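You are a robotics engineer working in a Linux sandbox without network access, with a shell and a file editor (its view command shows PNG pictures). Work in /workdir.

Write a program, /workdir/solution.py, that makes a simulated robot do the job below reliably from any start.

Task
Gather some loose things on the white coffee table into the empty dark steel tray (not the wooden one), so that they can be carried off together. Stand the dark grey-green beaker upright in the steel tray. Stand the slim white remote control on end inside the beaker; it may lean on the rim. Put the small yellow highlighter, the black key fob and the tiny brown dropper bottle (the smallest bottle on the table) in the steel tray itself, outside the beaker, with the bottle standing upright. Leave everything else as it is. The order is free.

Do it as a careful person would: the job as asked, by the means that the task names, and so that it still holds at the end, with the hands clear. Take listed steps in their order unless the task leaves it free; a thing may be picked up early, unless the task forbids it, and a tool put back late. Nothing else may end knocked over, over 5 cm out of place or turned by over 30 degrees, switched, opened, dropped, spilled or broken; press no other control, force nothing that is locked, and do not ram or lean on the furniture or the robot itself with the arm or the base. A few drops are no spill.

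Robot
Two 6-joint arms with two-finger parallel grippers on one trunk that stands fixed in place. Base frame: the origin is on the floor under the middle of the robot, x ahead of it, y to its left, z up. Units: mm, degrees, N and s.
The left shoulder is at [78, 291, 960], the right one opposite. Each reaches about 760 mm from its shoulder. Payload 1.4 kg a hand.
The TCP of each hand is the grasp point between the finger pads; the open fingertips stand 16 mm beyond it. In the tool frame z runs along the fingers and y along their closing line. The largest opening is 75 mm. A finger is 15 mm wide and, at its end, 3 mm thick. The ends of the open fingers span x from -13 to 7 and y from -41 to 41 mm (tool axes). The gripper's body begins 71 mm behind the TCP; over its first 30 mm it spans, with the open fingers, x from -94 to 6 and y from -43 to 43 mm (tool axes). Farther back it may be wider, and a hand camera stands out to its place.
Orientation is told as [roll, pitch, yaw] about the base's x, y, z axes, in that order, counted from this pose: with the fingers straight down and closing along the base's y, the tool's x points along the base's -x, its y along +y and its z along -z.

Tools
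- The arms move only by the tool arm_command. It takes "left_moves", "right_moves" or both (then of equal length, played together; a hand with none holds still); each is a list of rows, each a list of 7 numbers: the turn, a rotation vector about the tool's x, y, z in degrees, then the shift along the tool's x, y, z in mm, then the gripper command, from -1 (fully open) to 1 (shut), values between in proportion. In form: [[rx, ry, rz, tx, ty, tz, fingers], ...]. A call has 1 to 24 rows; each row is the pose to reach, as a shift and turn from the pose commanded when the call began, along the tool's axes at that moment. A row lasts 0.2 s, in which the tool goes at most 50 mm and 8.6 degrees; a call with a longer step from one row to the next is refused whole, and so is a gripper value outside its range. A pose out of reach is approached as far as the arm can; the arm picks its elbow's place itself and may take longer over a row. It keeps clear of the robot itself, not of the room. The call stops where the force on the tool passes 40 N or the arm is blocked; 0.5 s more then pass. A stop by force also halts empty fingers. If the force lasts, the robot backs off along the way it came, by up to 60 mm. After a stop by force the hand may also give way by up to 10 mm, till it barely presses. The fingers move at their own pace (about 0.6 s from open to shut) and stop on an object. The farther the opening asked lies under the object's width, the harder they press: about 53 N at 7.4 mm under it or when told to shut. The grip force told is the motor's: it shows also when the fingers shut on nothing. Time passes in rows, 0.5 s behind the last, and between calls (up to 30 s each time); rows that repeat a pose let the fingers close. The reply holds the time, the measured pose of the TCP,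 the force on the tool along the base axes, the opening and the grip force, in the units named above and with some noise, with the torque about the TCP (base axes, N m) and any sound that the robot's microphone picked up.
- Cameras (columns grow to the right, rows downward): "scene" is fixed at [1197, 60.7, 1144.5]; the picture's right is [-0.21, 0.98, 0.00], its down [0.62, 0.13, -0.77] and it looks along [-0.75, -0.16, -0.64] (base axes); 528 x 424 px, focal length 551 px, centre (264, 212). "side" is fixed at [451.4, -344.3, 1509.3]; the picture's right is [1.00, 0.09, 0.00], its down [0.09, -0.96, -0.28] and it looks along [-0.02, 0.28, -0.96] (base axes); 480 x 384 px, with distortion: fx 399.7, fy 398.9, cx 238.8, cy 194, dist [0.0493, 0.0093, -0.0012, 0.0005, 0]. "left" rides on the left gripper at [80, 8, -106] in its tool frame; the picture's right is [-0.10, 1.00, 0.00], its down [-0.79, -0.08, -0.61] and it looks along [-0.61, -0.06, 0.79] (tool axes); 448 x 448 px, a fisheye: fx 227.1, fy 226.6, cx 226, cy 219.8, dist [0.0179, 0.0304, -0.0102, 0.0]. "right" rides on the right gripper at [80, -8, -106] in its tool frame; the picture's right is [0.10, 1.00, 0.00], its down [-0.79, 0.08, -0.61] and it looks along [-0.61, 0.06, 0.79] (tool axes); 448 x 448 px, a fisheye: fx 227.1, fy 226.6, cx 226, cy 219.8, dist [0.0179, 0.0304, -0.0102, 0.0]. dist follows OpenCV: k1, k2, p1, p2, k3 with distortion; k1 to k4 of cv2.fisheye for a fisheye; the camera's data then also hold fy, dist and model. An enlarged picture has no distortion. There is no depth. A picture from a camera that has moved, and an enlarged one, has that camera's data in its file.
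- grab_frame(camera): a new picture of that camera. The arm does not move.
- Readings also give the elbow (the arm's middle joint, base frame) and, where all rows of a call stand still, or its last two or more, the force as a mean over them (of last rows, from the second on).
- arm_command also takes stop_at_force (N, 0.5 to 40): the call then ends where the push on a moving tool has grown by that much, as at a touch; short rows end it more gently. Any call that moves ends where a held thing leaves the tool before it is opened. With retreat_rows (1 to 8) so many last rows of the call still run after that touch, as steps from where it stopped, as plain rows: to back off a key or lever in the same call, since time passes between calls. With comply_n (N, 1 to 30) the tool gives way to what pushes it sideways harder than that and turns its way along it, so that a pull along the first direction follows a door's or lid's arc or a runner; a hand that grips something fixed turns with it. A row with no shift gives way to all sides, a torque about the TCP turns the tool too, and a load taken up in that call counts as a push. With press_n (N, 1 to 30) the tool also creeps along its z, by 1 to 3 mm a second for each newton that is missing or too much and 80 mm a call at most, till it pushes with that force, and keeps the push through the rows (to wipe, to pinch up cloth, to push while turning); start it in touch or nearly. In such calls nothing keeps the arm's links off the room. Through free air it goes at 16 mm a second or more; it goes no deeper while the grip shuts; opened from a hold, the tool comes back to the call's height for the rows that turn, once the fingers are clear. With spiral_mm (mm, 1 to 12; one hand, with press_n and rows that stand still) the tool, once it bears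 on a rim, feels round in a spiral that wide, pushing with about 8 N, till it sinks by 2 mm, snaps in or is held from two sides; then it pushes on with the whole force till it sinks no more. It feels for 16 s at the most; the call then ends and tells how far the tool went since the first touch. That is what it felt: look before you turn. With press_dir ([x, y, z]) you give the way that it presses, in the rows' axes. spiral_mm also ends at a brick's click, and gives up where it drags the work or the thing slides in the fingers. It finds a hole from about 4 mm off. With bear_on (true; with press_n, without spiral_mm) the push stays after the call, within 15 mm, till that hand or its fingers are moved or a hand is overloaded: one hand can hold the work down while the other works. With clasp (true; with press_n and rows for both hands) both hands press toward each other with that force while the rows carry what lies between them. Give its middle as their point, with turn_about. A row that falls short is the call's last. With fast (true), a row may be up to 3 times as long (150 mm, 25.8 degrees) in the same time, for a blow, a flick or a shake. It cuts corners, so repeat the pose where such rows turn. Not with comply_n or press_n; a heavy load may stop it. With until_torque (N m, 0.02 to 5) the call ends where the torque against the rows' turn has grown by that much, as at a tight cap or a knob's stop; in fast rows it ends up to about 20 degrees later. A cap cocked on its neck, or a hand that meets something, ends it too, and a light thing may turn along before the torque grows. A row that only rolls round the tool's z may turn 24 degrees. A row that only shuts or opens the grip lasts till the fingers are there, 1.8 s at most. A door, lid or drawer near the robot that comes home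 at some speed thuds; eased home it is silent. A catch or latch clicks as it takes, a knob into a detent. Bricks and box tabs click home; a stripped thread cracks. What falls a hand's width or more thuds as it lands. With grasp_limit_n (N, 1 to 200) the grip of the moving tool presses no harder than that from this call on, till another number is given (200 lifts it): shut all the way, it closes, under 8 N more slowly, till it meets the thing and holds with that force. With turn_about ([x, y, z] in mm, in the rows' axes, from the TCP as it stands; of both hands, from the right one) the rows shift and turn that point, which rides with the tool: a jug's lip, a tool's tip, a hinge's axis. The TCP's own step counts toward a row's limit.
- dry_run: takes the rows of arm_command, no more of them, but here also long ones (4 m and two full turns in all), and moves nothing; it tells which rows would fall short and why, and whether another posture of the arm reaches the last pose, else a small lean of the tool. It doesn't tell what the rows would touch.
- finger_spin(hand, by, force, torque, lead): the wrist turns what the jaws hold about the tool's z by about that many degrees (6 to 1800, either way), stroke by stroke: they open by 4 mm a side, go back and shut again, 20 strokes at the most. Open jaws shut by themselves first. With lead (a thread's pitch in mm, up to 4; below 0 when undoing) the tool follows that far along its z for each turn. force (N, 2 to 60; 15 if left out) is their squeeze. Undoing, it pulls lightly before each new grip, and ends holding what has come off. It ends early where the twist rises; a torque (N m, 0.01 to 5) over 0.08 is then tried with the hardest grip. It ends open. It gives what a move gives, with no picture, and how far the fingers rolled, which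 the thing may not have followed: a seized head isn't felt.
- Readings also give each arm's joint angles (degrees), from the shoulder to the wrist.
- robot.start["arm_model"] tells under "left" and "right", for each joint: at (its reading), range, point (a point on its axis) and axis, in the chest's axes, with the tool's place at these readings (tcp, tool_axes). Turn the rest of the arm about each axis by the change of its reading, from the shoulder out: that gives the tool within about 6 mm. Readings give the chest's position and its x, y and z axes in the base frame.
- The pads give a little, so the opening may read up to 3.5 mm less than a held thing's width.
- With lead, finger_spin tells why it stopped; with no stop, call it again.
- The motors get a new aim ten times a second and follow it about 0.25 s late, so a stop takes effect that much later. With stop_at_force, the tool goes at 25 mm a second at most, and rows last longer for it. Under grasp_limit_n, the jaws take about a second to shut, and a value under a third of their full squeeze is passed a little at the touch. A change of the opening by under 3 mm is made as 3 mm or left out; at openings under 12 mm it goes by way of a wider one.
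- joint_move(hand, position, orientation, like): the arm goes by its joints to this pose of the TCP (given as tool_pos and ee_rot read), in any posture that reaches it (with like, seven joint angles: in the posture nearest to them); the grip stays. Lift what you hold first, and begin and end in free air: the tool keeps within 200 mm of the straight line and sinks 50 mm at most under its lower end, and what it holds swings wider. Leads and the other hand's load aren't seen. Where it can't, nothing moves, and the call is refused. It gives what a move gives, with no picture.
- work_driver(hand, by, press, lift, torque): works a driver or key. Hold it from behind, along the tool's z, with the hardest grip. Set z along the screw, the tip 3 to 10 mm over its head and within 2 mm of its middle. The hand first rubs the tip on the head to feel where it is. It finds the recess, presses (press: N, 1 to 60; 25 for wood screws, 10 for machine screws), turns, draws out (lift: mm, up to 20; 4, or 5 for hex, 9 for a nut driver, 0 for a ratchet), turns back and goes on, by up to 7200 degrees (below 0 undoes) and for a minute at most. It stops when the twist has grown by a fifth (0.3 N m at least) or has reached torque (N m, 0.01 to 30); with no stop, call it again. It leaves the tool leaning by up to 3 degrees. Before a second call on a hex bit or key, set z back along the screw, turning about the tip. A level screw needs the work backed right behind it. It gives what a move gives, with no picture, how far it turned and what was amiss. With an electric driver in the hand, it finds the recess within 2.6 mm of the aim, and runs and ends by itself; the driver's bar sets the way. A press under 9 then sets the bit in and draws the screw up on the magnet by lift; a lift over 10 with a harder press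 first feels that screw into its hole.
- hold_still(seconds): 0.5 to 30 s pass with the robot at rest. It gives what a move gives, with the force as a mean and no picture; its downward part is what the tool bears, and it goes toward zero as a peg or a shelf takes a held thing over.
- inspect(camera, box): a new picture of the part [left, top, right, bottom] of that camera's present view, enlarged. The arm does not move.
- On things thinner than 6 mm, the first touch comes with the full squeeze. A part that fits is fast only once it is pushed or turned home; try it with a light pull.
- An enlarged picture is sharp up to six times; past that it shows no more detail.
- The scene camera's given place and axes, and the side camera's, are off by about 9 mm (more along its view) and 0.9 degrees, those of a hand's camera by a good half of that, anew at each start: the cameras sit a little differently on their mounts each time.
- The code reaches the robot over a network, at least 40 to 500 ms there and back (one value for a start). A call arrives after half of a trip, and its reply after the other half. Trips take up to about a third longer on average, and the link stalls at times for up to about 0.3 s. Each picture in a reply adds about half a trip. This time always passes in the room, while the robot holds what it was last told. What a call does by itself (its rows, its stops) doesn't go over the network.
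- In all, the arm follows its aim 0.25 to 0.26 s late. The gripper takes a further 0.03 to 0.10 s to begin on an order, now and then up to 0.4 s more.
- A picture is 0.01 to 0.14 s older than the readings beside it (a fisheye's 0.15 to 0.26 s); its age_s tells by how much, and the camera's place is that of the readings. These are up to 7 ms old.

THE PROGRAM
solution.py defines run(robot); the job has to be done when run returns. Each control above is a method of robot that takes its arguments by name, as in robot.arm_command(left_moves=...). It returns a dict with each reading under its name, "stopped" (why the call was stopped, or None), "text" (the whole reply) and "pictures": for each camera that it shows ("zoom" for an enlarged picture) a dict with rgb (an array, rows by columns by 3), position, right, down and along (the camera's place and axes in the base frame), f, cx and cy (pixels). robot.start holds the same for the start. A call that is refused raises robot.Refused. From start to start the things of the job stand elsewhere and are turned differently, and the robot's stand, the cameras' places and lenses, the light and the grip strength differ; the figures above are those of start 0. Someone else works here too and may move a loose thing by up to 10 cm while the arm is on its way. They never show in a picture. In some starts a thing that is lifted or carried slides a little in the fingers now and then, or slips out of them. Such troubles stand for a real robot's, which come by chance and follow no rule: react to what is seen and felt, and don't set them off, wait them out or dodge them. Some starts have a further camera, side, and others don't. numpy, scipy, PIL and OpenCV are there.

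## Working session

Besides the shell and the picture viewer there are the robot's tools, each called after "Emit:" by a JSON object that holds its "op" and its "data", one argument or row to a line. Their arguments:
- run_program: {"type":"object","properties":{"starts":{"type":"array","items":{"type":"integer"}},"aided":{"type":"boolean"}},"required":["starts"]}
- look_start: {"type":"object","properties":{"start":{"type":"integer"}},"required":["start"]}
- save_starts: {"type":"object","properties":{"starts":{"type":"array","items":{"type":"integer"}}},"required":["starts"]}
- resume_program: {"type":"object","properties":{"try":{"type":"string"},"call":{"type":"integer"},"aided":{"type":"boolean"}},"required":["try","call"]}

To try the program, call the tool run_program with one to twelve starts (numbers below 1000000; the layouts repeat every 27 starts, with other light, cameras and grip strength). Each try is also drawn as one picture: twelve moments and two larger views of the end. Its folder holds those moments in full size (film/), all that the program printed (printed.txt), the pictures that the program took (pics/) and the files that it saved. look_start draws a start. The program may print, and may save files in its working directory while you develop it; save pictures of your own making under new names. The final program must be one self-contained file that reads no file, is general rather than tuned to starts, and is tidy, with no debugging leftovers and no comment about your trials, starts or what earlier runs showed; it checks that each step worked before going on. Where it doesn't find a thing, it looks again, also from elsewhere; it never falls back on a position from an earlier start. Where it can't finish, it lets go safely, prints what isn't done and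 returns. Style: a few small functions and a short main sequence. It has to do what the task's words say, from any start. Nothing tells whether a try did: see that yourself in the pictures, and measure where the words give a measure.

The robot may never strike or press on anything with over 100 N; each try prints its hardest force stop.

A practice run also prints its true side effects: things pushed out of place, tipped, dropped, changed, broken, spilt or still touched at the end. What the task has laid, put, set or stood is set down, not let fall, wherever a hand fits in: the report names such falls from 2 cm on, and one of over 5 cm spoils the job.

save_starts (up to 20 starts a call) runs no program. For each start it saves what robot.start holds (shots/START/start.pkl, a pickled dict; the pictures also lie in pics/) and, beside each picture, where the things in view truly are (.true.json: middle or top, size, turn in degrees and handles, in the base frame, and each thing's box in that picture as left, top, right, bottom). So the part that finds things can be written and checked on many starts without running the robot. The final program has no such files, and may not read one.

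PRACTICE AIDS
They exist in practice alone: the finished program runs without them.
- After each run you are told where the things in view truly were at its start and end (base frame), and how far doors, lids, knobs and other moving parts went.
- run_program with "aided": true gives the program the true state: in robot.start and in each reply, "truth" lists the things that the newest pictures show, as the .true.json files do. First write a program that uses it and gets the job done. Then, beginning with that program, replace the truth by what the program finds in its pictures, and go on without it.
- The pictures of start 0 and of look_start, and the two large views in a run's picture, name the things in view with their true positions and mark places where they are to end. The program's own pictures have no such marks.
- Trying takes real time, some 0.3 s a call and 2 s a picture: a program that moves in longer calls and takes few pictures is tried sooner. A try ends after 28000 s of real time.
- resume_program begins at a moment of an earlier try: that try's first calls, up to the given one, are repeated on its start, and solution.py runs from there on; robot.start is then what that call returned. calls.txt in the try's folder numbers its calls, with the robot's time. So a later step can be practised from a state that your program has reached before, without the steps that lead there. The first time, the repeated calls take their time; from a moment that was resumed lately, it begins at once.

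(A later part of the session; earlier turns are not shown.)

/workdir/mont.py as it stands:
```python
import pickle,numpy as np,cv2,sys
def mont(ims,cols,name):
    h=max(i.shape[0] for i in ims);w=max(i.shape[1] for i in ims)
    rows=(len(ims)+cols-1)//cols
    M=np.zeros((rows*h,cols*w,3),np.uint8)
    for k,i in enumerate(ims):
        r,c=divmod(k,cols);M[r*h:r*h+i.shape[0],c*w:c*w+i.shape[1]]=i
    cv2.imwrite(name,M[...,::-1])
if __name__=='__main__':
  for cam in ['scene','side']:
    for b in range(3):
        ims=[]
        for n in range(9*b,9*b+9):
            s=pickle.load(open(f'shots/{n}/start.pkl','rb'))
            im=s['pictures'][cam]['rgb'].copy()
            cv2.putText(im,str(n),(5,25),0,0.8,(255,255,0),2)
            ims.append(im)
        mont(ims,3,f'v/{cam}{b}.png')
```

View /workdir/v/scene0.png

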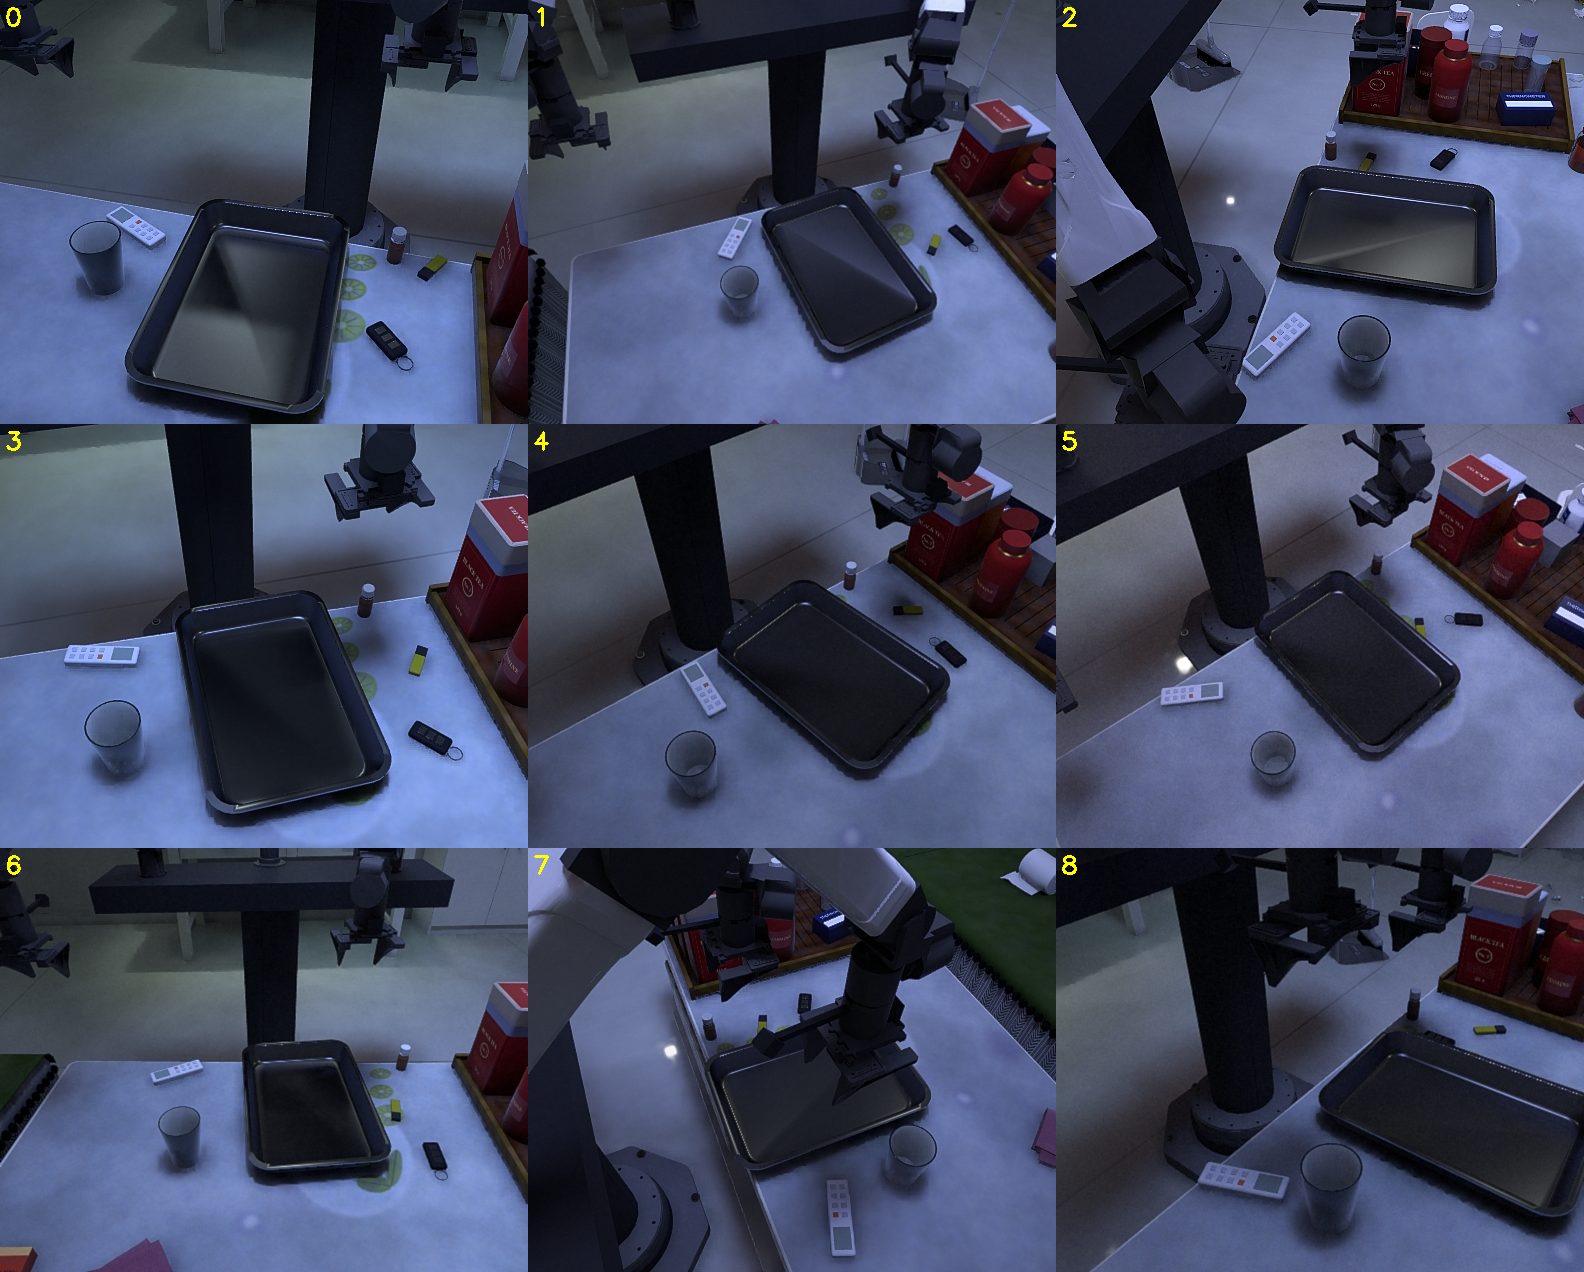

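View /workdir/v/side0.png

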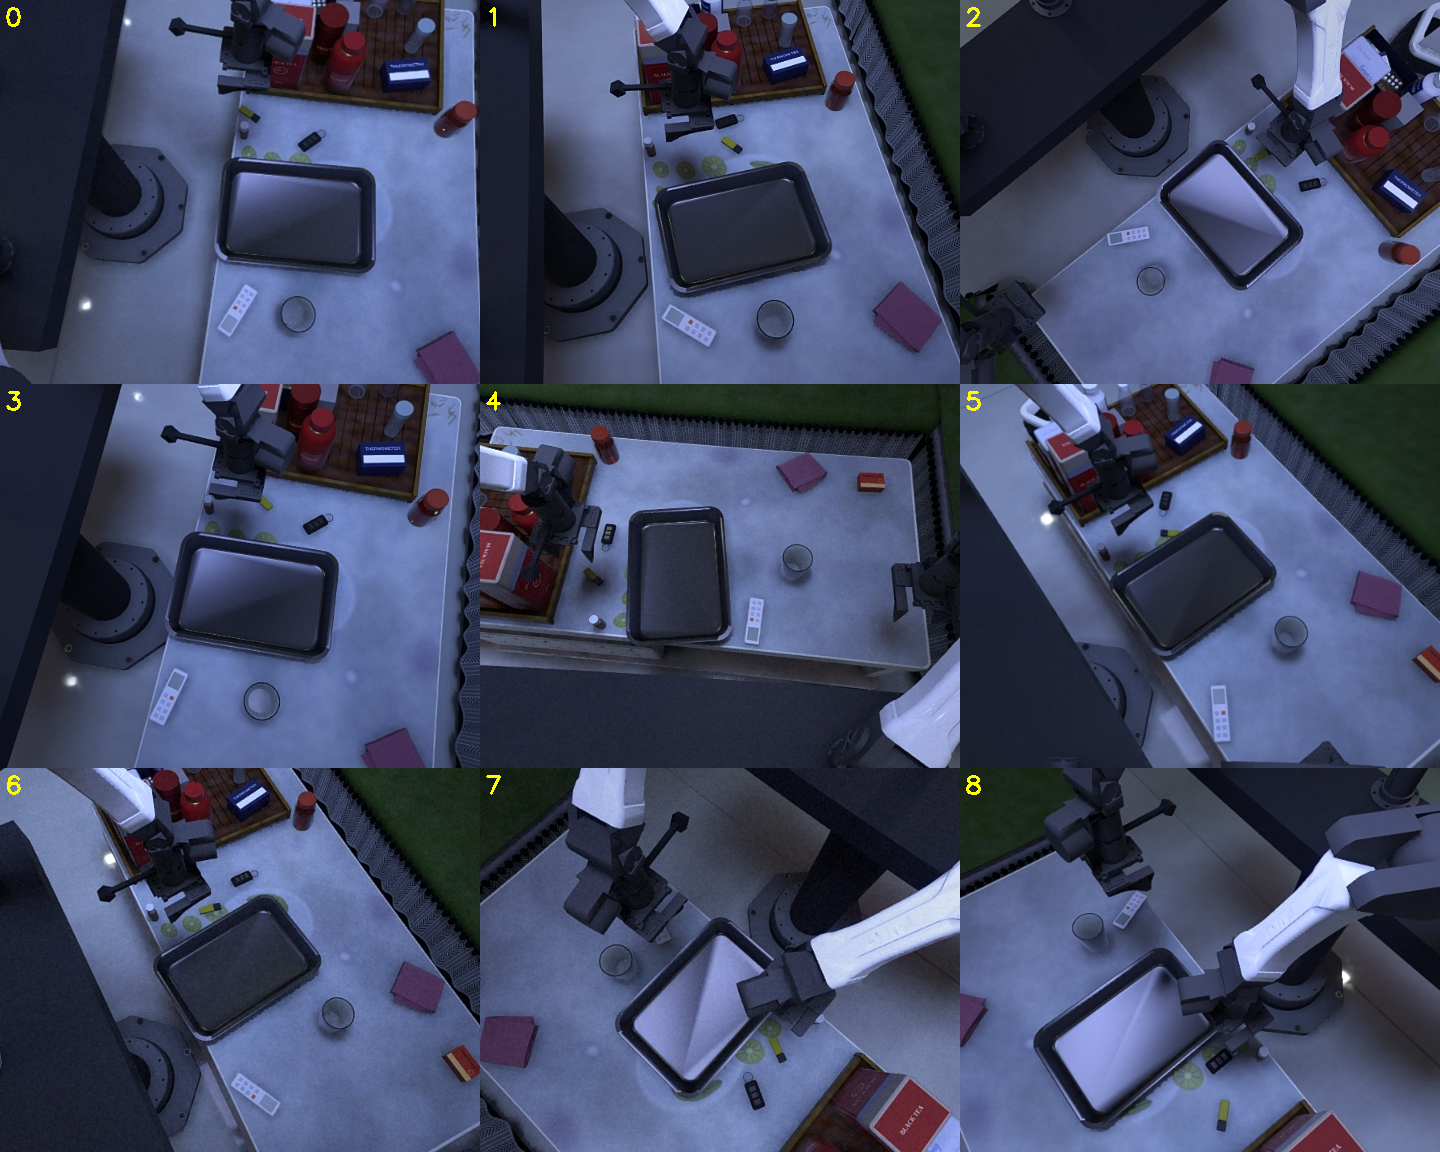

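```bash
cd /workdir; cat > tr.py <<'E'
import json,glob,pickle
def truth(n):
    T={}
    for f in glob.glob(f'shots/{n}/pics/*.true.json'):
        for t in json.load(open(f))['things']:
            T[t['name']+('_top' if 'top' in t else '')]=t
    return T
if __name__=='__main__':
  names=set()
  for n in range(40):
    T=truth(n); names|=set(T)
    s=pickle.load(open(f'shots/{n}/start.pkl','rb'))
    print(n,' | '.join(f"{k[:6]} {T[k]['centre'][0]:.0f},{T[k]['centre'][1]:.0f},{T[k]['foot_top_z'][0]:.0f} {T[k]['yaw']:.0f}" for k in ['steel tray','dark green beaker','remote control','small highlighter','key fob','dropper bottle','tall red tea tin'] if k in T))
  print(names)
  for n in range(40):
    T=truth(n)
    s=pickle.load(open(f'shots/{n}/start.pkl','rb'))
    print(n,[T[k]['size'] for k in ['steel tray','dark green beaker','remote control','small highlighter','key fob','dropper bottle'] if k in T], s['left_tool_pos'],s['right_tool_pos'],s['chest position'])
E
python3 tr.py
```

```text
0 steel  590,-90,425 -90 | dark g 598,-347,425 -148 | remote 457,-352,425 -118 | small  440,208,425 -33 | key fo 632,144,425 42 | droppe 430,140,425 -90 | tall r 517,335,455 -92
1 steel  537,-86,425 93 | dark g 557,-343,425 148 | remote 365,-309,425 140 | small  566,172,425 -50 | key fo 579,258,425 11 | droppe 330,190,425 -90 | tall r 417,385,455 -92
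2 steel  540,10,425 -90 | dark g 533,-295,425 -57 | remote 382,-277,425 -121 | small  470,229,425 76 | key fo 648,282,425 61 | droppe 380,240,425 -90 | tall r 467,435,455 -92
3 steel  490,10,425 -90 | dark g 548,-248,425 153 | remote 327,-274,425 75 | small  473,293,425 143 | key fo 640,251,425 40 | droppe 330,240,425 -90 | tall r 417,435,455 -92
4 steel  492,35,425 -82 | dark g 527,-297,425 24 | remote 368,-192,425 175 | small  474,290,425 -127 | key fo 605,269,425 176 | droppe 330,240,425 -90 | tall r 417,435,455 -92
5 steel  490,10,425 -90 | dark g 582,-278,425 111 | remote 331,-319,425 57 | small  536,188,425 140 | key fo 582,291,425 -136 | droppe 330,240,425 -90 | tall r 417,435,455 -92
6 steel  471,73,425 94 | dark g 616,-190,425 162 | remote 340,-255,425 -64 | small  492,282,425 -13 | key fo 642,325,425 -2 | droppe 330,340,425 -90 | tall r 417,535,455 -92
7 steel  532,-54,425 -93 | dark g 601,-285,425 26 | remote 451,-315,425 -113 | small  502,166,425 64 | key fo 621,179,425 -119 | droppe 380,190,425 -90 | tall r 467,385,455 -92
8 steel  596,-60,425 -89 | dark g 531,-340,425 -107 | remote 394,-374,425 23 | small  541,236,425 41 | key fo 456,135,425 180 | droppe 380,190,425 -90 | tall r 467,385,455 -92
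9 steel  490,-90,425 -90 | dark g 507,-287,425 89 | remote 378,-354,425 65 | small  445,104,425 33 | key fo 648,141,425 11 | droppe 330,140,425 -90 | tall r 417,335,455 -92
10 steel  608,-119,425 92 | dark g 543,-451,425 116 | remote 429,-389,425 100 | small  463,97,425 -62 | key fo 618,161,425 169 | droppe 380,140,425 -90 | tall r 467,335,455 -92
11 steel  540,10,425 -90 | dark g 667,-262,425 -143 | remote 422,-292,425 -172 | small  439,172,425 8 | key fo 592,233,425 -149 | droppe 380,240,425 -90 | tall r 467,435,455 -92
12 steel  589,-57,425 84 | dark g 552,-378,425 -114 | remote 476,-260,425 -11 | small  519,212,425 -70 | key fo 609,154,425 170 | droppe 430,190,425 -90 | tall r 517,385,455 -92
13 steel  540,-40,425 -90 | dark g 660,-266,425 -57 | remote 421,-314,425 56 | small  623,184,425 -64 | key fo 475,242,425 14 | droppe 380,190,425 -90 | tall r 467,385,455 -92
14 steel  490,-40,425 -90 | dark g 651,-245,425 156 | remote 504,-289,425 136 | small  454,222,425 126 | key fo 588,161,425 118 | droppe 330,190,425 -90 | tall r 417,385,455 -92
15 steel  496,-54,425 -92 | dark g 577,-373,425 -163 | remote 402,-272,425 41 | small  427,210,425 120 | key fo 636,159,425 -86 | droppe 330,190,425 -90 | tall r 417,385,455 -92
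16 steel  583,-44,425 90 | dark g 616,-445,425 47 | remote 464,-394,425 18 | small  475,164,425 -65 | key fo 590,204,425 162 | droppe 380,140,425 -90 | tall r 467,335,455 -92
17 steel  590,-90,425 -90 | dark g 658,-367,425 168 | remote 499,-353,425 -87 | small  473,206,425 52 | key fo 617,119,425 157 | droppe 430,140,425 -90 | tall r 517,335,455 -92
18 steel  547,28,425 85 | dark g 588,-259,425 170 | remote 444,-325,425 11 | small  450,284,425 -12 | key fo 568,255,425 -155 | droppe 380,240,425 -90 | tall r 467,435,455 -92
19 steel  522,28,425 -91 | dark g 528,-288,425 90 | remote 326,-298,425 121 | small  394,266,425 72 | key fo 582,266,425 132 | droppe 330,240,425 -90 | tall r 417,435,455 -92
20 steel  501,-103,425 91 | dark g 637,-360,425 -138 | remote 393,-425,425 -43 | small  427,160,425 92 | key fo 649,181,425 -33 | droppe 380,140,425 -90 | tall r 467,335,455 -92
21 steel  530,-27,425 91 | dark g 552,-312,425 -56 | remote 407,-364,425 95 | small  538,258,425 168 | key fo 576,159,425 -177 | droppe 380,190,425 -90 | tall r 467,385,455 -92
22 steel  495,18,425 90 | dark g 615,-319,425 22 | remote 378,-308,425 -101 | small  410,234,425 -44 | key fo 641,231,425 14 | droppe 330,190,425 -90 | tall r 417,385,455 -92
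23 steel  540,-40,425 -90 | dark g 621,-264,425 116 | remote 456,-370,425 -179 | small  519,154,425 72 | key fo 612,222,425 128 | droppe 380,190,425 -90 | tall r 467,385,455 -92
24 steel  572,2,425 91 | dark g 585,-223,425 78 | remote 444,-289,425 -132 | small  563,201,425 74 | key fo 618,221,425 82 | droppe 380,240,425 -90 | tall r 467,435,455 -92
25 steel  540,-40,425 -90 | dark g 607,-324,425 -139 | remote 443,-283,425 90 | small  443,180,425 7 | key fo 633,176,425 18 | droppe 380,190,425 -90 | tall r 467,385,455 -92
26 steel  490,-40,425 -90 | dark g 629,-247,425 43 | remote 424,-347,425 79 | small  540,218,425 52 | key fo 444,140,425 -177 | droppe 330,190,425 -90 | tall r 417,385,455 -92
27 steel  590,-90,425 -90 | dark g 598,-347,425 -148 | remote 457,-352,425 -118 | small  440,208,425 -33 | key fo 632,144,425 42 | droppe 430,140,425 -90 | tall r 517,335,455 -92
28 steel  537,-86,425 93 | dark g 557,-343,425 148 | remote 365,-309,425 140 | small  566,173,425 -50 | key fo 579,258,425 11 | droppe 330,190,425 -90 | tall r 417,385,455 -92
29 steel  540,10,425 -90 | dark g 533,-295,425 -57 | remote 382,-277,425 -121 | small  470,229,425 76 | key fo 648,282,425 61 | droppe 380,240,425 -90 | tall r 467,435,455 -92
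30 steel  490,10,425 -90 | dark g 548,-248,425 153 | remote 327,-274,425 75 | small  473,293,425 143 | key fo 640,251,425 40 | droppe 330,240,425 -90 | tall r 417,435,455 -92
31 steel  492,35,425 -82 | dark g 527,-297,425 24 | remote 368,-192,425 175 | small  474,290,425 -127 | key fo 605,269,425 176 | droppe 330,240,425 -90 | tall r 417,435,455 -92
32 steel  490,10,425 -90 | dark g 582,-278,425 111 | remote 331,-319,425 57 | small  536,188,425 140 | key fo 582,291,425 -136 | droppe 330,240,425 -90 | tall r 417,435,455 -92
33 steel  471,73,425 94 | dark g 616,-190,425 162 | remote 340,-255,425 -64 | small  492,282,425 -13 | key fo 642,325,425 -2 | droppe 330,340,425 -90 | tall r 417,535,455 -92
34 steel  532,-54,425 -93 | dark g 601,-285,425 26 | remote 451,-315,425 -113 | small  502,166,425 64 | key fo 621,179,425 -119 | droppe 380,190,425 -90 | tall r 467,385,455 -92
35 steel  596,-60,425 -89 | dark g 531,-340,425 -107 | remote 394,-374,425 23 | small  541,236,425 41 | key fo 456,135,425 180 | droppe 380,190,425 -90 | tall r 467,385,455 -92
36 steel  490,-90,425 -90 | dark g 507,-287,425 88 | remote 378,-354,425 65 | small  445,104,425 33 | key fo 648,141,425 11 | droppe 330,140,425 -90 | tall r 417,335,455 -92
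37 steel  608,-119,425 92 | dark g 543,-451,425 116 | remote 429,-389,425 100 | small  463,97,425 -62 | key fo 618,161,425 169 | droppe 380,140,425 -90 | tall r 467,335,455 -92
38 steel  540,10,425 -90 | dark g 667,-262,425 -143 | remote 422,-292,425 -172 | small  439,172,425 8 | key fo 592,233,425 -149 | droppe 380,240,425 -90 | tall r 467,435,455 -92
39 steel  589,-57,425 85 | dark g 552,-378,425 -114 | remote 476,-260,425 -10 | small  519,212,425 -70 | key fo 609,154,425 170 | droppe 430,190,425 -90 | tall r 517,385,455 -92
{'steel tray_top', 'orange tea tin lid', 'steel tray', 'small highlighter', 'tea cup_top', 'tall red tea tin', 'round red tea caddy', 'remote control', 'tall red tea tin lid', 'slim red tea caddy', 'dropper bottle', 'orange tea tin', 'slim red tea caddy lid', 'dark green beaker', 'lid', 'round red tea caddy lid', 'key fob'}
0 [[270.0, 400.0, 48.0], [82.0, 80.0, 108.0], [135.0, 42.0, 17.0], [68.0, 22.0, 12.0], [94.0, 34.0, 15.0], [28.0, 28.0, 68.0]] [378.8, 120.7, 758.3] [287.6, -570.6, 670.1] [0.1, -0.1, 960.0]
1 [[270.0, 400.0, 48.0], [82.0, 80.0, 108.0], [135.0, 42.0, 17.0], [68.0, 22.0, 12.0], [94.0, 34.0, 15.0], [28.0, 28.0, 68.0]] [390.3, 76.8, 701.0] [294.3, -559.7, 756.2] [-0.1, -0.1, 959.9]
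2 [[270.0, 400.0, 48.0], [82.0, 80.0, 108.0], [135.0, 42.0, 17.0], [68.0, 22.0, 12.0], [94.0, 34.0, 15.0], [28.0, 28.0, 68.0]] [435.2, 216.4, 681.8] [328.8, -538.8, 690.5] [-0.1, 0.1, 959.9]
3 [[270.0, 400.0, 48.0], [82.0, 80.0, 108.0], [135.0, 42.0, 17.0], [68.0, 22.0, 12.0], [94.0, 34.0, 15.0], [28.0, 28.0, 68.0]] [385.7, 173.6, 729.7] [326.2, -522.9, 651.6] [-0.0, 0.1, 960.1]
4 [[270.0, 400.0, 48.0], [82.0, 80.0, 108.0], [135.0, 42.0, 17.0], [68.0, 22.0, 12.0], [94.0, 34.0, 15.0], [28.0, 28.0, 68.0]] [424.5, 238.6, 693.4] [332.8, -520.2, 673.1] [-0.0, 0.0, 960.0]
5 [[270.0, 400.0, 48.0], [82.0, 80.0, 108.0], [135.0, 42.0, 17.0], [68.0, 22.0, 12.0], [94.0, 34.0, 15.0], [28.0, 28.0, 68.0]] [362.5, 163.5, 695.5] [326.0, -536.7, 684.6] [0.0, -0.0, 959.9]
6 [[270.0, 400.0, 48.0], [82.0, 80.0, 108.0], [135.0, 42.0, 17.0], [68.0, 22.0, 12.0], [94.0, 34.0, 15.0], [28.0, 28.0, 68.0]] [348.1, 184.4, 745.6] [353.6, -493.2, 734.8] [-0.1, -0.1, 960.1]
7 [[270.0, 400.0, 48.0], [82.0, 80.0, 108.0], [135.0, 42.0, 17.0], [68.0, 22.0, 12.0], [94.0, 34.0, 15.0], [28.0, 28.0, 68.0]] [390.3, 76.4, 684.1] [444.9, -217.9, 745.1] [-0.0, 0.1, 959.9]
8 [[270.0, 400.0, 48.0], [82.0, 80.0, 108.0], [135.0, 42.0, 17.0], [68.0, 22.0, 12.0], [94.0, 34.0, 15.0], [28.0, 28.0, 68.0]] [384.5, 103.0, 653.6] [397.2, -242.4, 743.7] [0.1, 0.0, 960.0]
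9 [[270.0, 400.0, 48.0], [82.0, 80.0, 108.0], [135.0, 42.0, 17.0], [68.0, 22.0, 12.0], [94.0, 34.0, 15.0], [28.0, 28.0, 68.0]] [386.2, 88.7, 680.0] [397.2, -227.8, 712.9] [-0.0, -0.1, 959.9]
10 [[270.0, 400.0, 48.0], [82.0, 80.0, 108.0], [135.0, 42.0, 17.0], [68.0, 22.0, 12.0], [94.0, 34.0, 15.0], [28.0, 28.0, 68.0]] [386.9, 86.3, 679.8] [266.1, -590.9, 724.9] [0.0, 0.1, 959.8]
11 [[270.0, 400.0, 48.0], [82.0, 80.0, 108.0], [135.0, 42.0, 17.0], [68.0, 22.0, 12.0], [94.0, 34.0, 15.0], [28.0, 28.0, 68.0]] [380.1, 189.9, 705.3] [328.6, -540.3, 713.4] [-0.0, 0.0, 959.8]
12 [[270.0, 400.0, 48.0], [82.0, 80.0, 108.0], [135.0, 42.0, 17.0], [68.0, 22.0, 12.0], [94.0, 34.0, 15.0], [28.0, 28.0, 68.0]] [375.7, 126.6, 732.5] [298.6, -560.4, 751.5] [-0.0, 0.0, 959.9]
13 [[270.0, 400.0, 48.0], [82.0, 80.0, 108.0], [135.0, 42.0, 17.0], [68.0, 22.0, 12.0], [94.0, 34.0, 15.0], [28.0, 28.0, 68.0]] [432.1, 152.1, 725.1] [311.3, -545.4, 681.1] [-0.1, 0.1, 960.1]
14 [[270.0, 400.0, 48.0], [82.0, 80.0, 108.0], [135.0, 42.0, 17.0], [68.0, 22.0, 12.0], [94.0, 34.0, 15.0], [28.0, 28.0, 68.0]] [376.3, 129.0, 676.2] [309.0, -543.7, 672.0] [0.2, 0.1, 959.8]
15 [[270.0, 400.0, 48.0], [82.0, 80.0, 108.0], [135.0, 42.0, 17.0], [68.0, 22.0, 12.0], [94.0, 34.0, 15.0], [28.0, 28.0, 68.0]] [378.4, 124.6, 684.8] [296.0, -565.8, 676.3] [-0.1, -0.0, 959.9]
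16 [[270.0, 400.0, 48.0], [82.0, 80.0, 108.0], [135.0, 42.0, 17.0], [68.0, 22.0, 12.0], [94.0, 34.0, 15.0], [28.0, 28.0, 68.0]] [393.6, 51.5, 731.5] [283.2, -575.1, 682.1] [-0.0, 0.1, 960.1]
17 [[270.0, 400.0, 48.0], [82.0, 80.0, 108.0], [135.0, 42.0, 17.0], [68.0, 22.0, 12.0], [94.0, 34.0, 15.0], [28.0, 28.0, 68.0]] [373.1, 127.0, 752.3] [284.5, -568.1, 717.1] [0.0, 0.1, 960.1]
18 [[270.0, 400.0, 48.0], [82.0, 80.0, 108.0], [135.0, 42.0, 17.0], [68.0, 22.0, 12.0], [94.0, 34.0, 15.0], [28.0, 28.0, 68.0]] [435.4, 158.5, 723.0] [328.4, -523.9, 725.6] [0.2, 0.1, 959.9]
19 [[270.0, 400.0, 48.0], [82.0, 80.0, 108.0], [135.0, 42.0, 17.0], [68.0, 22.0, 12.0], [94.0, 34.0, 15.0], [28.0, 28.0, 68.0]] [356.9, 171.7, 744.2] [328.9, -531.1, 727.2] [-0.3, 0.0, 960.2]
20 [[270.0, 400.0, 48.0], [82.0, 80.0, 108.0], [135.0, 42.0, 17.0], [68.0, 22.0, 12.0], [94.0, 34.0, 15.0], [28.0, 28.0, 68.0]] [381.3, 109.3, 735.5] [276.2, -575.8, 680.4] [-0.0, -0.0, 959.9]
21 [[270.0, 400.0, 48.0], [82.0, 80.0, 108.0], [135.0, 42.0, 17.0], [68.0, 22.0, 12.0], [94.0, 34.0, 15.0], [28.0, 28.0, 68.0]] [401.0, 137.4, 718.3] [434.1, -249.1, 708.8] [-0.1, -0.2, 959.7]
22 [[270.0, 400.0, 48.0], [82.0, 80.0, 108.0], [135.0, 42.0, 17.0], [68.0, 22.0, 12.0], [94.0, 34.0, 15.0], [28.0, 28.0, 68.0]] [354.6, 172.9, 736.8] [315.9, -540.8, 757.7] [-0.0, -0.2, 959.9]
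23 [[270.0, 400.0, 48.0], [82.0, 80.0, 108.0], [135.0, 42.0, 17.0], [68.0, 22.0, 12.0], [94.0, 34.0, 15.0], [28.0, 28.0, 68.0]] [433.4, 149.8, 684.3] [305.7, -551.1, 727.2] [0.0, -0.1, 959.8]
24 [[270.0, 400.0, 48.0], [82.0, 80.0, 108.0], [135.0, 42.0, 17.0], [68.0, 22.0, 12.0], [94.0, 34.0, 15.0], [28.0, 28.0, 68.0]] [420.0, 216.8, 671.6] [327.0, -532.1, 686.5] [0.1, 0.0, 960.0]
25 [[270.0, 400.0, 48.0], [82.0, 80.0, 108.0], [135.0, 42.0, 17.0], [68.0, 22.0, 12.0], [94.0, 34.0, 15.0], [28.0, 28.0, 68.0]] [381.7, 105.8, 708.5] [303.2, -553.3, 709.2] [0.0, -0.0, 960.1]
26 [[270.0, 400.0, 48.0], [82.0, 80.0, 108.0], [135.0, 42.0, 17.0], [68.0, 22.0, 12.0], [94.0, 34.0, 15.0], [28.0, 28.0, 68.0]] [378.7, 119.1, 723.4] [307.9, -551.0, 711.0] [0.1, -0.1, 959.8]
27 [[270.0, 400.0, 48.0], [82.0, 80.0, 108.0], [135.0, 42.0, 17.0], [68.0, 22.0, 12.0], [94.0, 34.0, 15.0], [28.0, 28.0, 68.0]] [392.1, 55.0, 729.9] [290.1, -571.9, 695.4] [-0.1, -0.1, 960.0]
28 [[270.0, 400.0, 48.0], [82.0, 80.0, 108.0], [135.0, 42.0, 17.0], [68.0, 22.0, 12.0], [94.0, 34.0, 15.0], [28.0, 28.0, 68.0]] [390.8, 74.8, 742.2] [297.0, -564.0, 663.5] [-0.1, 0.1, 960.0]
29 [[270.0, 400.0, 48.0], [82.0, 80.0, 108.0], [135.0, 42.0, 17.0], [68.0, 22.0, 12.0], [94.0, 34.0, 15.0], [28.0, 28.0, 68.0]] [370.7, 144.7, 687.1] [371.9, -133.5, 679.9] [0.1, -0.0, 960.1]
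30 [[270.0, 400.0, 48.0], [82.0, 80.0, 108.0], [135.0, 42.0, 17.0], [68.0, 22.0, 12.0], [94.0, 34.0, 15.0], [28.0, 28.0, 68.0]] [412.2, 197.7, 727.9] [333.9, -527.4, 698.0] [-0.1, 0.0, 960.0]
31 [[270.0, 400.0, 48.0], [82.0, 80.0, 108.0], [135.0, 42.0, 17.0], [68.0, 22.0, 12.0], [94.0, 34.0, 15.0], [28.0, 28.0, 68.0]] [363.4, 156.2, 706.2] [376.4, -118.8, 751.2] [-0.1, -0.1, 959.9]
32 [[270.0, 400.0, 48.0], [82.0, 80.0, 108.0], [135.0, 42.0, 17.0], [68.0, 22.0, 12.0], [94.0, 34.0, 15.0], [28.0, 28.0, 68.0]] [378.1, 120.3, 723.7] [322.9, -534.2, 740.8] [-0.2, 0.1, 960.1]
33 [[270.0, 400.0, 48.0], [82.0, 80.0, 108.0], [135.0, 42.0, 17.0], [68.0, 22.0, 12.0], [94.0, 34.0, 15.0], [28.0, 28.0, 68.0]] [441.4, 242.7, 694.3] [358.2, -496.2, 741.0] [0.0, 0.0, 960.0]
34 [[270.0, 400.0, 48.0], [82.0, 80.0, 108.0], [135.0, 42.0, 17.0], [68.0, 22.0, 12.0], [94.0, 34.0, 15.0], [28.0, 28.0, 68.0]] [381.1, 107.9, 742.5] [457.1, -274.6, 725.2] [-0.0, 0.1, 960.0]
35 [[270.0, 400.0, 48.0], [82.0, 80.0, 108.0], [135.0, 42.0, 17.0], [68.0, 22.0, 12.0], [94.0, 34.0, 15.0], [28.0, 28.0, 68.0]] [390.2, 71.6, 695.6] [293.1, -565.5, 720.2] [-0.0, -0.1, 959.9]
36 [[270.0, 400.0, 48.0], [82.0, 80.0, 108.0], [135.0, 42.0, 17.0], [68.0, 22.0, 12.0], [94.0, 34.0, 15.0], [28.0, 28.0, 68.0]] [390.7, 64.7, 719.0] [407.1, -249.2, 738.1] [-0.0, 0.0, 960.2]
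37 [[270.0, 400.0, 48.0], [82.0, 80.0, 108.0], [135.0, 42.0, 17.0], [68.0, 22.0, 12.0], [94.0, 34.0, 15.0], [28.0, 28.0, 68.0]] [334.3, 37.7, 707.5] [259.2, -585.7, 648.8] [-0.0, 0.1, 960.1]
38 [[270.0, 400.0, 48.0], [82.0, 80.0, 108.0], [135.0, 42.0, 17.0], [68.0, 22.0, 12.0], [94.0, 34.0, 15.0], [28.0, 28.0, 68.0]] [361.4, 168.7, 657.3] [318.9, -531.9, 704.6] [-0.1, -0.1, 960.1]
39 [[270.0, 400.0, 48.0], [82.0, 80.0, 108.0], [135.0, 42.0, 17.0], [68.0, 22.0, 12.0], [94.0, 34.0, 15.0], [28.0, 28.0, 68.0]] [376.6, 128.1, 671.3] [463.2, -281.8, 737.4] [0.1, 0.0, 960.0]
```

```bash
cd /workdir; cat > r1.py <<'E'
from tr import *
import numpy as np
for n in range(27):
    T=truth(n); o=[]
    for k,side in [('dark green beaker',-1),('remote control',-1),('small highlighter',1),('key fob',1),('dropper bottle',1)]:
        t=T[k];c=np.array(t['centre']);d=c[:2]-[60,300*side];r=np.hypot(*d)
        rel=(t['yaw']-np.degrees(np.arctan2(d[1],d[0]))+180)%360-180
        o.append(f"{k[:6]} r{r:.0f} D{np.hypot(r-20,960-c[2]):.0f} rel{rel:5.0f}")
    print(n,' | '.join(o))
E
python3 r1.py
python3 - <<'E'
import pickle,numpy as np,cv2
from mont import mont
ims=[]
for n in [2,7,9]:
  for cam in ['left','right']:
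    s=pickle.load(open(f'/workdir/shots/{n}/start.pkl','rb'))
    im=s['pictures'][cam]['rgb'].copy()
    im=(255*(im/255)**0.6).astype(np.uint8)
    ims.append(im)
mont(ims,3,'/workdir/v/h.png')
E
```

```text
0 dark g r540 D708 rel -143 | remote r400 D650 rel -111 | small  r391 D646 rel  -19 | key fo r593 D779 rel   57 | droppe r403 D631 rel  -67
1 dark g r499 D679 rel  153 | remote r305 D599 rel  142 | small  r522 D729 rel  -36 | key fo r521 D728 rel   16 | droppe r292 D570 rel  -68
2 dark g r473 D661 rel  -58 | remote r323 D608 rel -125 | small  r416 D661 rel   86 | key fo r588 D776 rel   63 | droppe r326 D587 rel  -79
3 dark g r491 D673 rel  147 | remote r268 D583 rel   69 | small  r413 D659 rel  144 | key fo r582 D771 rel   45 | droppe r277 D563 rel  -77
4 dark g r467 D657 rel   24 | remote r326 D610 rel  156 | small  r414 D660 rel -126 | key fo r546 D745 rel  179 | droppe r277 D563 rel  -77
5 dark g r522 D696 rel  109 | remote r272 D584 rel   61 | small  r489 D707 rel  153 | key fo r522 D729 rel -135 | droppe r277 D563 rel  -77
6 dark g r567 D728 rel  151 | remote r284 D589 rel  -73 | small  r432 D671 rel  -11 | key fo r583 D772 rel   -4 | droppe r273 D561 rel  -98
7 dark g r541 D709 rel   24 | remote r391 D645 rel -111 | small  r462 D689 rel   81 | key fo r574 D765 rel -107 | droppe r338 D594 rel  -71
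8 dark g r473 D661 rel -102 | remote r342 D618 rel   35 | small  r485 D704 rel   49 | key fo r429 D668 rel -157 | droppe r338 D594 rel  -71
9 dark g r447 D643 rel   87 | remote r323 D608 rel   75 | small  r432 D671 rel   60 | key fo r609 D791 rel   26 | droppe r314 D581 rel  -59
10 dark g r506 D684 rel  133 | remote r380 D638 rel  114 | small  r451 D683 rel  -35 | key fo r575 D766 rel -177 | droppe r358 D604 rel  -63
11 dark g r608 D760 rel -147 | remote r362 D628 rel -173 | small  r400 D651 rel   27 | key fo r536 D738 rel -142 | droppe r326 D587 rel  -79
12 dark g r498 D678 rel -105 | remote r418 D660 rel  -16 | small  r467 D693 rel  -59 | key fo r568 D761 rel -175 | droppe r386 D620 rel  -73
13 dark g r601 D754 rel  -60 | remote r361 D628 rel   58 | small  r575 D767 rel  -52 | key fo r419 D662 rel   22 | droppe r338 D594 rel  -71
14 dark g r594 D749 rel  151 | remote r444 D676 rel  135 | small  r402 D652 rel  137 | key fo r546 D745 rel  133 | droppe r292 D570 rel  -68
15 dark g r522 D695 rel -155 | remote r343 D618 rel   36 | small  r378 D639 rel  134 | key fo r593 D779 rel  -72 | droppe r292 D570 rel  -68
16 dark g r575 D734 rel   62 | remote r415 D658 rel   31 | small  r437 D673 rel  -47 | key fo r539 D740 rel  172 | droppe r358 D604 rel  -63
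17 dark g r602 D755 rel  174 | remote r442 D675 rel  -80 | small  r424 D665 rel   65 | key fo r586 D774 rel  175 | droppe r403 D631 rel  -67
18 dark g r530 D701 rel  166 | remote r385 D641 rel   15 | small  r390 D646 rel  -10 | key fo r510 D720 rel -150 | droppe r326 D587 rel  -79
19 dark g r468 D657 rel   89 | remote r266 D582 rel  121 | small  r336 D616 rel   78 | key fo r523 D729 rel  136 | droppe r277 D563 rel  -77
20 dark g r580 D738 rel -132 | remote r356 D625 rel  -22 | small  r393 D647 rel  113 | key fo r601 D785 rel  -22 | droppe r358 D604 rel  -63
21 dark g r492 D674 rel  -55 | remote r353 D623 rel  105 | small  r480 D701 rel  173 | key fo r535 D738 rel -162 | droppe r338 D594 rel  -71
22 dark g r555 D720 rel   24 | remote r318 D605 rel -100 | small  r356 D627 rel  -33 | key fo r585 D773 rel   21 | droppe r292 D570 rel  -68
23 dark g r562 D725 rel  112 | remote r402 D651 rel -169 | small  r482 D702 rel   90 | key fo r557 D753 rel  136 | droppe r338 D594 rel  -71
24 dark g r531 D701 rel   70 | remote r384 D641 rel -134 | small  r513 D723 rel   85 | key fo r564 D758 rel   90 | droppe r326 D587 rel  -79
25 dark g r548 D714 rel -136 | remote r383 D640 rel   87 | small  r401 D652 rel   24 | key fo r586 D774 rel   30 | droppe r338 D594 rel  -71
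26 dark g r571 D732 rel   38 | remote r367 D631 rel   86 | small  r487 D706 rel   62 | key fo r416 D660 rel -154 | droppe r292 D570 rel  -68
```

View /workdir/v/h.png

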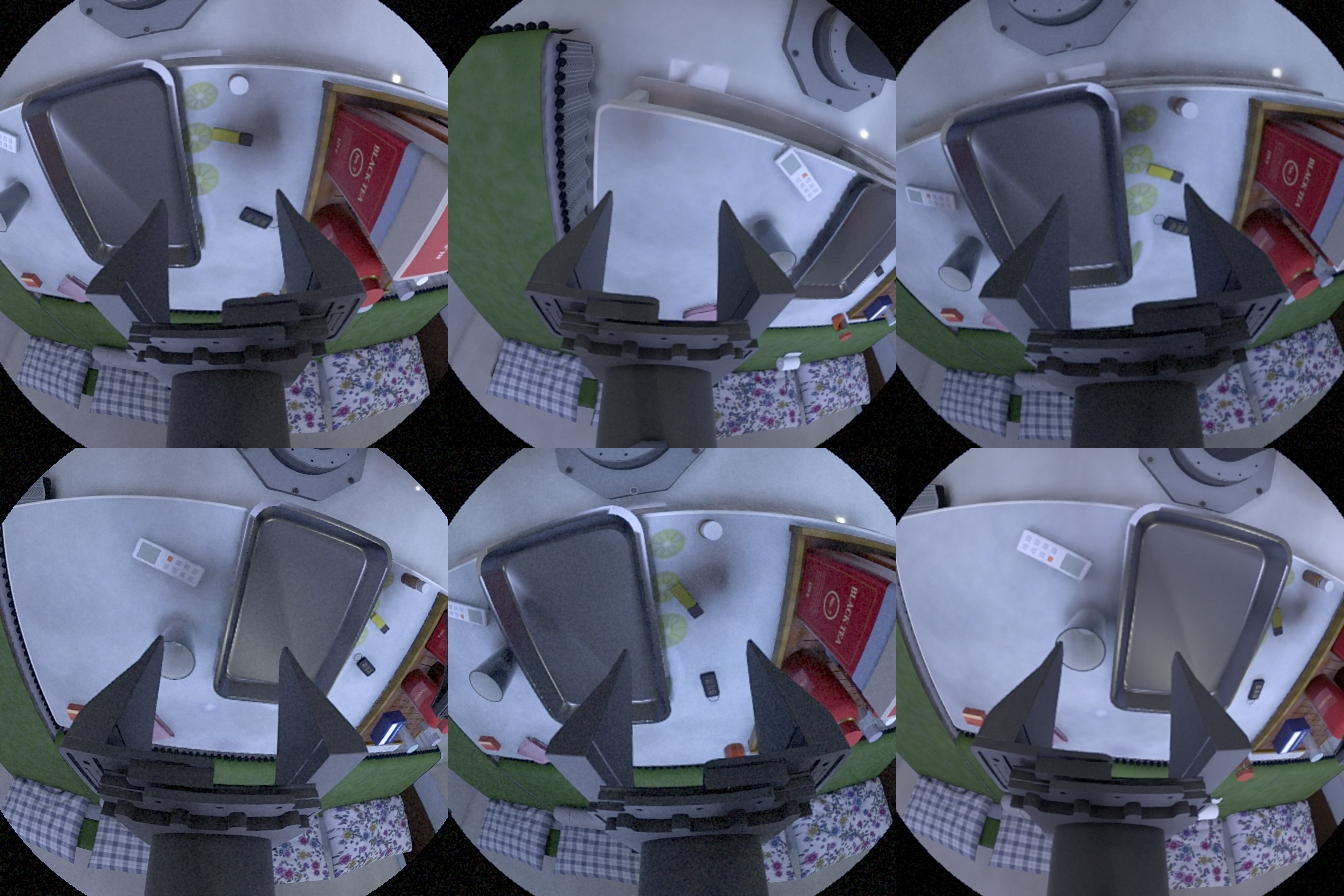

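```bash
cd /workdir; cat > solution.py <<'E'
import numpy as np, pickle, time, os
from scipy.spatial.transform import Rotation as Rot
D=np.diag([-1.,1,-1])
def R_of(rpy): return Rot.from_euler('xyz',rpy,degrees=True).as_matrix()@D
LOG=[]
def run(robot):
    s=robot.start
    print(os.getcwd(), [a for a in dir(robot) if not a.startswith('_')])
    print(s.keys())
    def log(tag,r):
        LOG.append((tag,r)); print('==',tag,list(r.get('pictures',{}).keys())); return r
    r=log('still',robot.arm_command(left_moves=[[0,0,0,0,0,0,-1]]))
    print(r['text']); print(r.keys())
    cmd={h:(np.array(s[h+'_tool_pos']),R_of(s[h+'_ee_rot'])) for h in ('left','right')}
    def rows(h,p,R,g=-1):
        p0,R0=cmd[h]; rv=Rot.from_matrix(R0.T@R).as_rotvec(degrees=True); t=R0.T@(np.array(p)-p0)
        n=int(max(1,np.ceil(np.linalg.norm(rv)/8),np.ceil(np.linalg.norm(t)/40)))
        return [[*(rv*k/n),*(t*k/n),g] for k in range(1,n+1)]
    for p,pitch in [((600,140,432),-45),((620,140,432),-45),((620,140,432),-55),((640,140,432),-55),((450,200,432),0),((480,200,432),0)]:
        r=robot.dry_run(left_moves=rows('left',p,R_of([0,pitch,-15]))); print(p,pitch,r['text'])
    print(r.keys())
    def go(h,p,R,g=-1):
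        r=log('go',robot.arm_command(**{h+'_moves':rows(h,p,R,g)})); cmd[h]=(np.array(p,float),R)
        print(p,r[h+'_tool_pos'],r[h+'_ee_rot'],r[h+'_contact_force'],r['time_s'],r['stopped']); return r
    go('left',(450,120,600),R_of([0,0,0]))
    r=log('hold',robot.hold_still(seconds=1)); print(r['text'])
    r=log('frame',robot.grab_frame(camera='left')); print(r['text'])
    r=log('z',robot.inspect(camera='left',box=[100,100,350,350])); print(r['text']); print({k:(v if k!='rgb' else v.shape) for k,v in r['pictures']['zoom'].items()})
    r=log('z',robot.inspect(camera='left',box=[0,0,448,448])); print({k:(v if k!='rgb' else v.shape) for k,v in r['pictures']['zoom'].items()})
    r=log('z',robot.inspect(camera='left',box=[250,100,350,200])); print({k:(v if k!='rgb' else v.shape) for k,v in r['pictures']['zoom'].items()})
    r=log('z',robot.inspect(camera='scene',box=[340,220,470,380])); print({k:(v if k!='rgb' else v.shape) for k,v in r['pictures']['zoom'].items()})
    r=log('z',robot.inspect(camera='scene',box=[60,195,180,305])); print({k:(v if k!='rgb' else v.shape) for k,v in r['pictures']['zoom'].items()})
    go('left',(450,120,600),R_of([0,0,0]),1)
    go('left',(450,120,600),R_of([0,0,0]),1)
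    r=log('z',robot.inspect(camera='left',box=[100,100,350,350]))
    r=log('z',robot.inspect(camera='scene',box=[330,70,480,220]))
    print(r.get('truth'))
    pickle.dump(LOG,open('log.pkl','wb'))
E
```

```text
(no output)
```

Emit:
{"op": "run_program", "data": {
  "starts": [0],
  "aided": true
}}

```text
start 0: the program ran to its end; ended at 8 s after 19 calls; force stops 0; side effects: none; picture: runs/003_start0/film.png
truly, at the start (base frame, mm): dark green beaker middle [598.0, -347.0, 479.0], turned -148.0 degrees; steel tray top [590.0, -90.0, 427.0], turned -90.0 degrees; remote control middle [457.0, -352.0, 433.0], turned -118.0 degrees; tea cup top [598.0, -347.0, 430.0], turned -148.0 degrees; small highlighter middle [440.0, 208.0, 431.0], turned -33.0 degrees; key fob middle [632.0, 144.0, 432.0], turned 42.0 degrees; dropper bottle middle [430.0, 140.0, 459.0], turned -90.0 degrees; tall red tea tin lid middle [517.0, 335.0, 667.0], turned -92.0 degrees; lid middle [430.0, 140.0, 488.0], turned -90.0 degrees; tall red tea tin middle [517.0, 335.0, 569.0], turned -92.0 degrees; orange tea tin lid middle [514.0, 429.0, 630.0], turned -92.0 degrees; round red tea caddy lid middle [686.0, 324.0, 634.0], turned -90.0 degrees; orange tea tin middle [514.0, 429.0, 548.0], turned -92.0 degrees; slim red tea caddy lid middle [639.0, 411.0, 614.0], turned -90.0 degrees; round red tea caddy middle [686.0, 324.0, 548.0], turned -90.0 degrees; steel tray middle [590.0, -90.0, 449.0], turned -90.0 degrees
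truly, at the end (base frame, mm): dark green beaker middle [598.0, -347.0, 479.0], turned -148.0 degrees; steel tray top [590.0, -90.0, 427.0], turned -90.0 degrees; remote control middle [457.0, -352.0, 433.0], turned -118.0 degrees; tea cup top [598.0, -347.0, 430.0], turned -148.0 degrees; small highlighter middle [440.0, 208.0, 431.0], turned -33.0 degrees; key fob middle [632.0, 144.0, 432.0], turned 42.0 degrees; dropper bottle middle [430.0, 140.0, 459.0], turned -90.0 degrees; lid middle [430.0, 140.0, 488.0], turned -90.0 degrees; tall red tea tin middle [517.0, 335.0, 569.0], turned -92.0 degrees; tall red tea tin lid middle [517.0, 335.0, 667.0], turned -92.0 degrees; round red tea caddy lid middle [686.0, 324.0, 634.0], turned -90.0 degrees; steel tray middle [590.0, -90.0, 449.0], turned -90.0 degrees; orange tea tin lid middle [514.0, 429.0, 630.0], turned -92.0 degrees; round red tea caddy middle [686.0, 324.0, 548.0], turned -90.0 degrees; orange tea tin middle [514.0, 429.0, 548.0], turned -92.0 degrees; slim red tea caddy lid middle [639.0, 411.0, 614.0], turned -90.0 degrees
x': 819.1, 'cy': 65.5, 'age_s': 0.046, 'rgb': (424, 528, 3)}
== go []
(450, 120, 600) [451.2, 118.4, 602.3] [0.1, -0.6, 0.1] [1.6, -1.0, -0.2] 6.6 None
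== go []
(450, 120, 600) [451.1, 118.4, 602.3] [0.1, -0.6, 0.1] [1.9, -0.9, 0.4] 7.4 None
== z ['zoom']
== z ['zoom']
[{'name': 'dark green beaker', 'centre': [598.0, -347.0, 479.0], 'size': [82.0, 80.0, 108.0], 'yaw': -148.0, 'tilt': 0, 'foot_top_z': [425.0, 533.0]}, {'name': 'steel tray', 'top': [590.0, -90.0, 427.0], 'size': [200.0, 320.0], 'yaw': -90.0}, {'name': 'remote control', 'centre': [457.0, -352.0, 433.0], 'size': [135.0, 42.0, 17.0], 'yaw': -118.0, 'tilt': 0, 'foot_top_z': [425.0, 442.0]}, {'name': 'tea cup', 'top': [598.0, -347.0, 430.0], 'size': [43.0, 43.0], 'yaw': -148.0}, {'name': 'small highlighter', 'centre': [440.0, 208.0, 431.0], 'size': [68.0, 22.0, 12.0], 'yaw': -33.0, 'tilt': 0, 'foot_top_z': [425.0, 437.0]}, {'name': 'key fob', 'centre': [632.0, 144.0, 432.0], 'size': [94.0, 34.0, 15.0], 'yaw': 42.0, 'tilt': 0, 'foot_top_z': [425.0, 440.0]}, {'name': 'dropper bottle', 'centre': [430.0, 140.0, 459.0], 'size': [28.0, 28.0, 68.0], 'yaw': -90.0, 'tilt': 0, 'foot_top_z': [425.0, 493.0]}, {'name': 'lid', 'centre': [430.0, 140.0, 488.0], 'size': [24.0, 24.0, 16.0], 'yaw': -90.0, 'tilt': 0, 'foot_top_z': [480.0, 496.0]}, {'name': 'tall red tea tin', 'centre': [517.0, 335.0, 569.0], 'size': [92.0, 122.0, 228.0], 'yaw': -92.0, 'tilt': 0, 'foot_top_z': [455.0, 683.0]}, {'name': 'tall red tea tin lid', 'centre': [517.0, 335.0, 667.0], 'size': [95.0, 125.0, 40.0], 'yaw': -92.0, 'tilt': 0, 'foot_top_z': [647.0, 687.0]}, {'name': 'round red tea caddy lid', 'centre': [686.0, 324.0, 634.0], 'size': [54.0, 54.0, 22.0], 'yaw': -90.0, 'tilt': 0, 'foot_top_z': [623.0, 645.0]}, {'name': 'steel tray', 'centre': [590.0, -90.0, 449.0], 'size': [270.0, 400.0, 48.0], 'yaw': -90.0, 'tilt': 0, 'foot_top_z': [425.0, 473.0]}, {'name': 'orange tea tin lid', 'centre': [514.0, 429.0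, 630.0], 'size': [88.0, 123.0, 30.0], 'yaw': -92.0, 'tilt': 0, 'foot_top_z': [615.0, 645.0]}, {'name': 'round red tea caddy', 'centre': [686.0, 324.0, 548.0], 'size': [88.0, 88.0, 186.0], 'yaw': -90.0, 'tilt': 0, 'foot_top_z': [455.0, 641.0]}, {'name': 'orange tea tin', 'centre': [514.0, 429.0, 548.0], 'size': [85.0, 120.0, 186.0], 'yaw': -92.0, 'tilt': 0, 'foot_top_z': [455.0, 641.0]}, {'name': 'slim red tea caddy lid', 'centre': [639.0, 411.0, 614.0], 'size': [76.0, 76.0, 18.0], 'yaw': -90.0, 'tilt': 0, 'foot_top_z': [605.0, 623.0]}]
```

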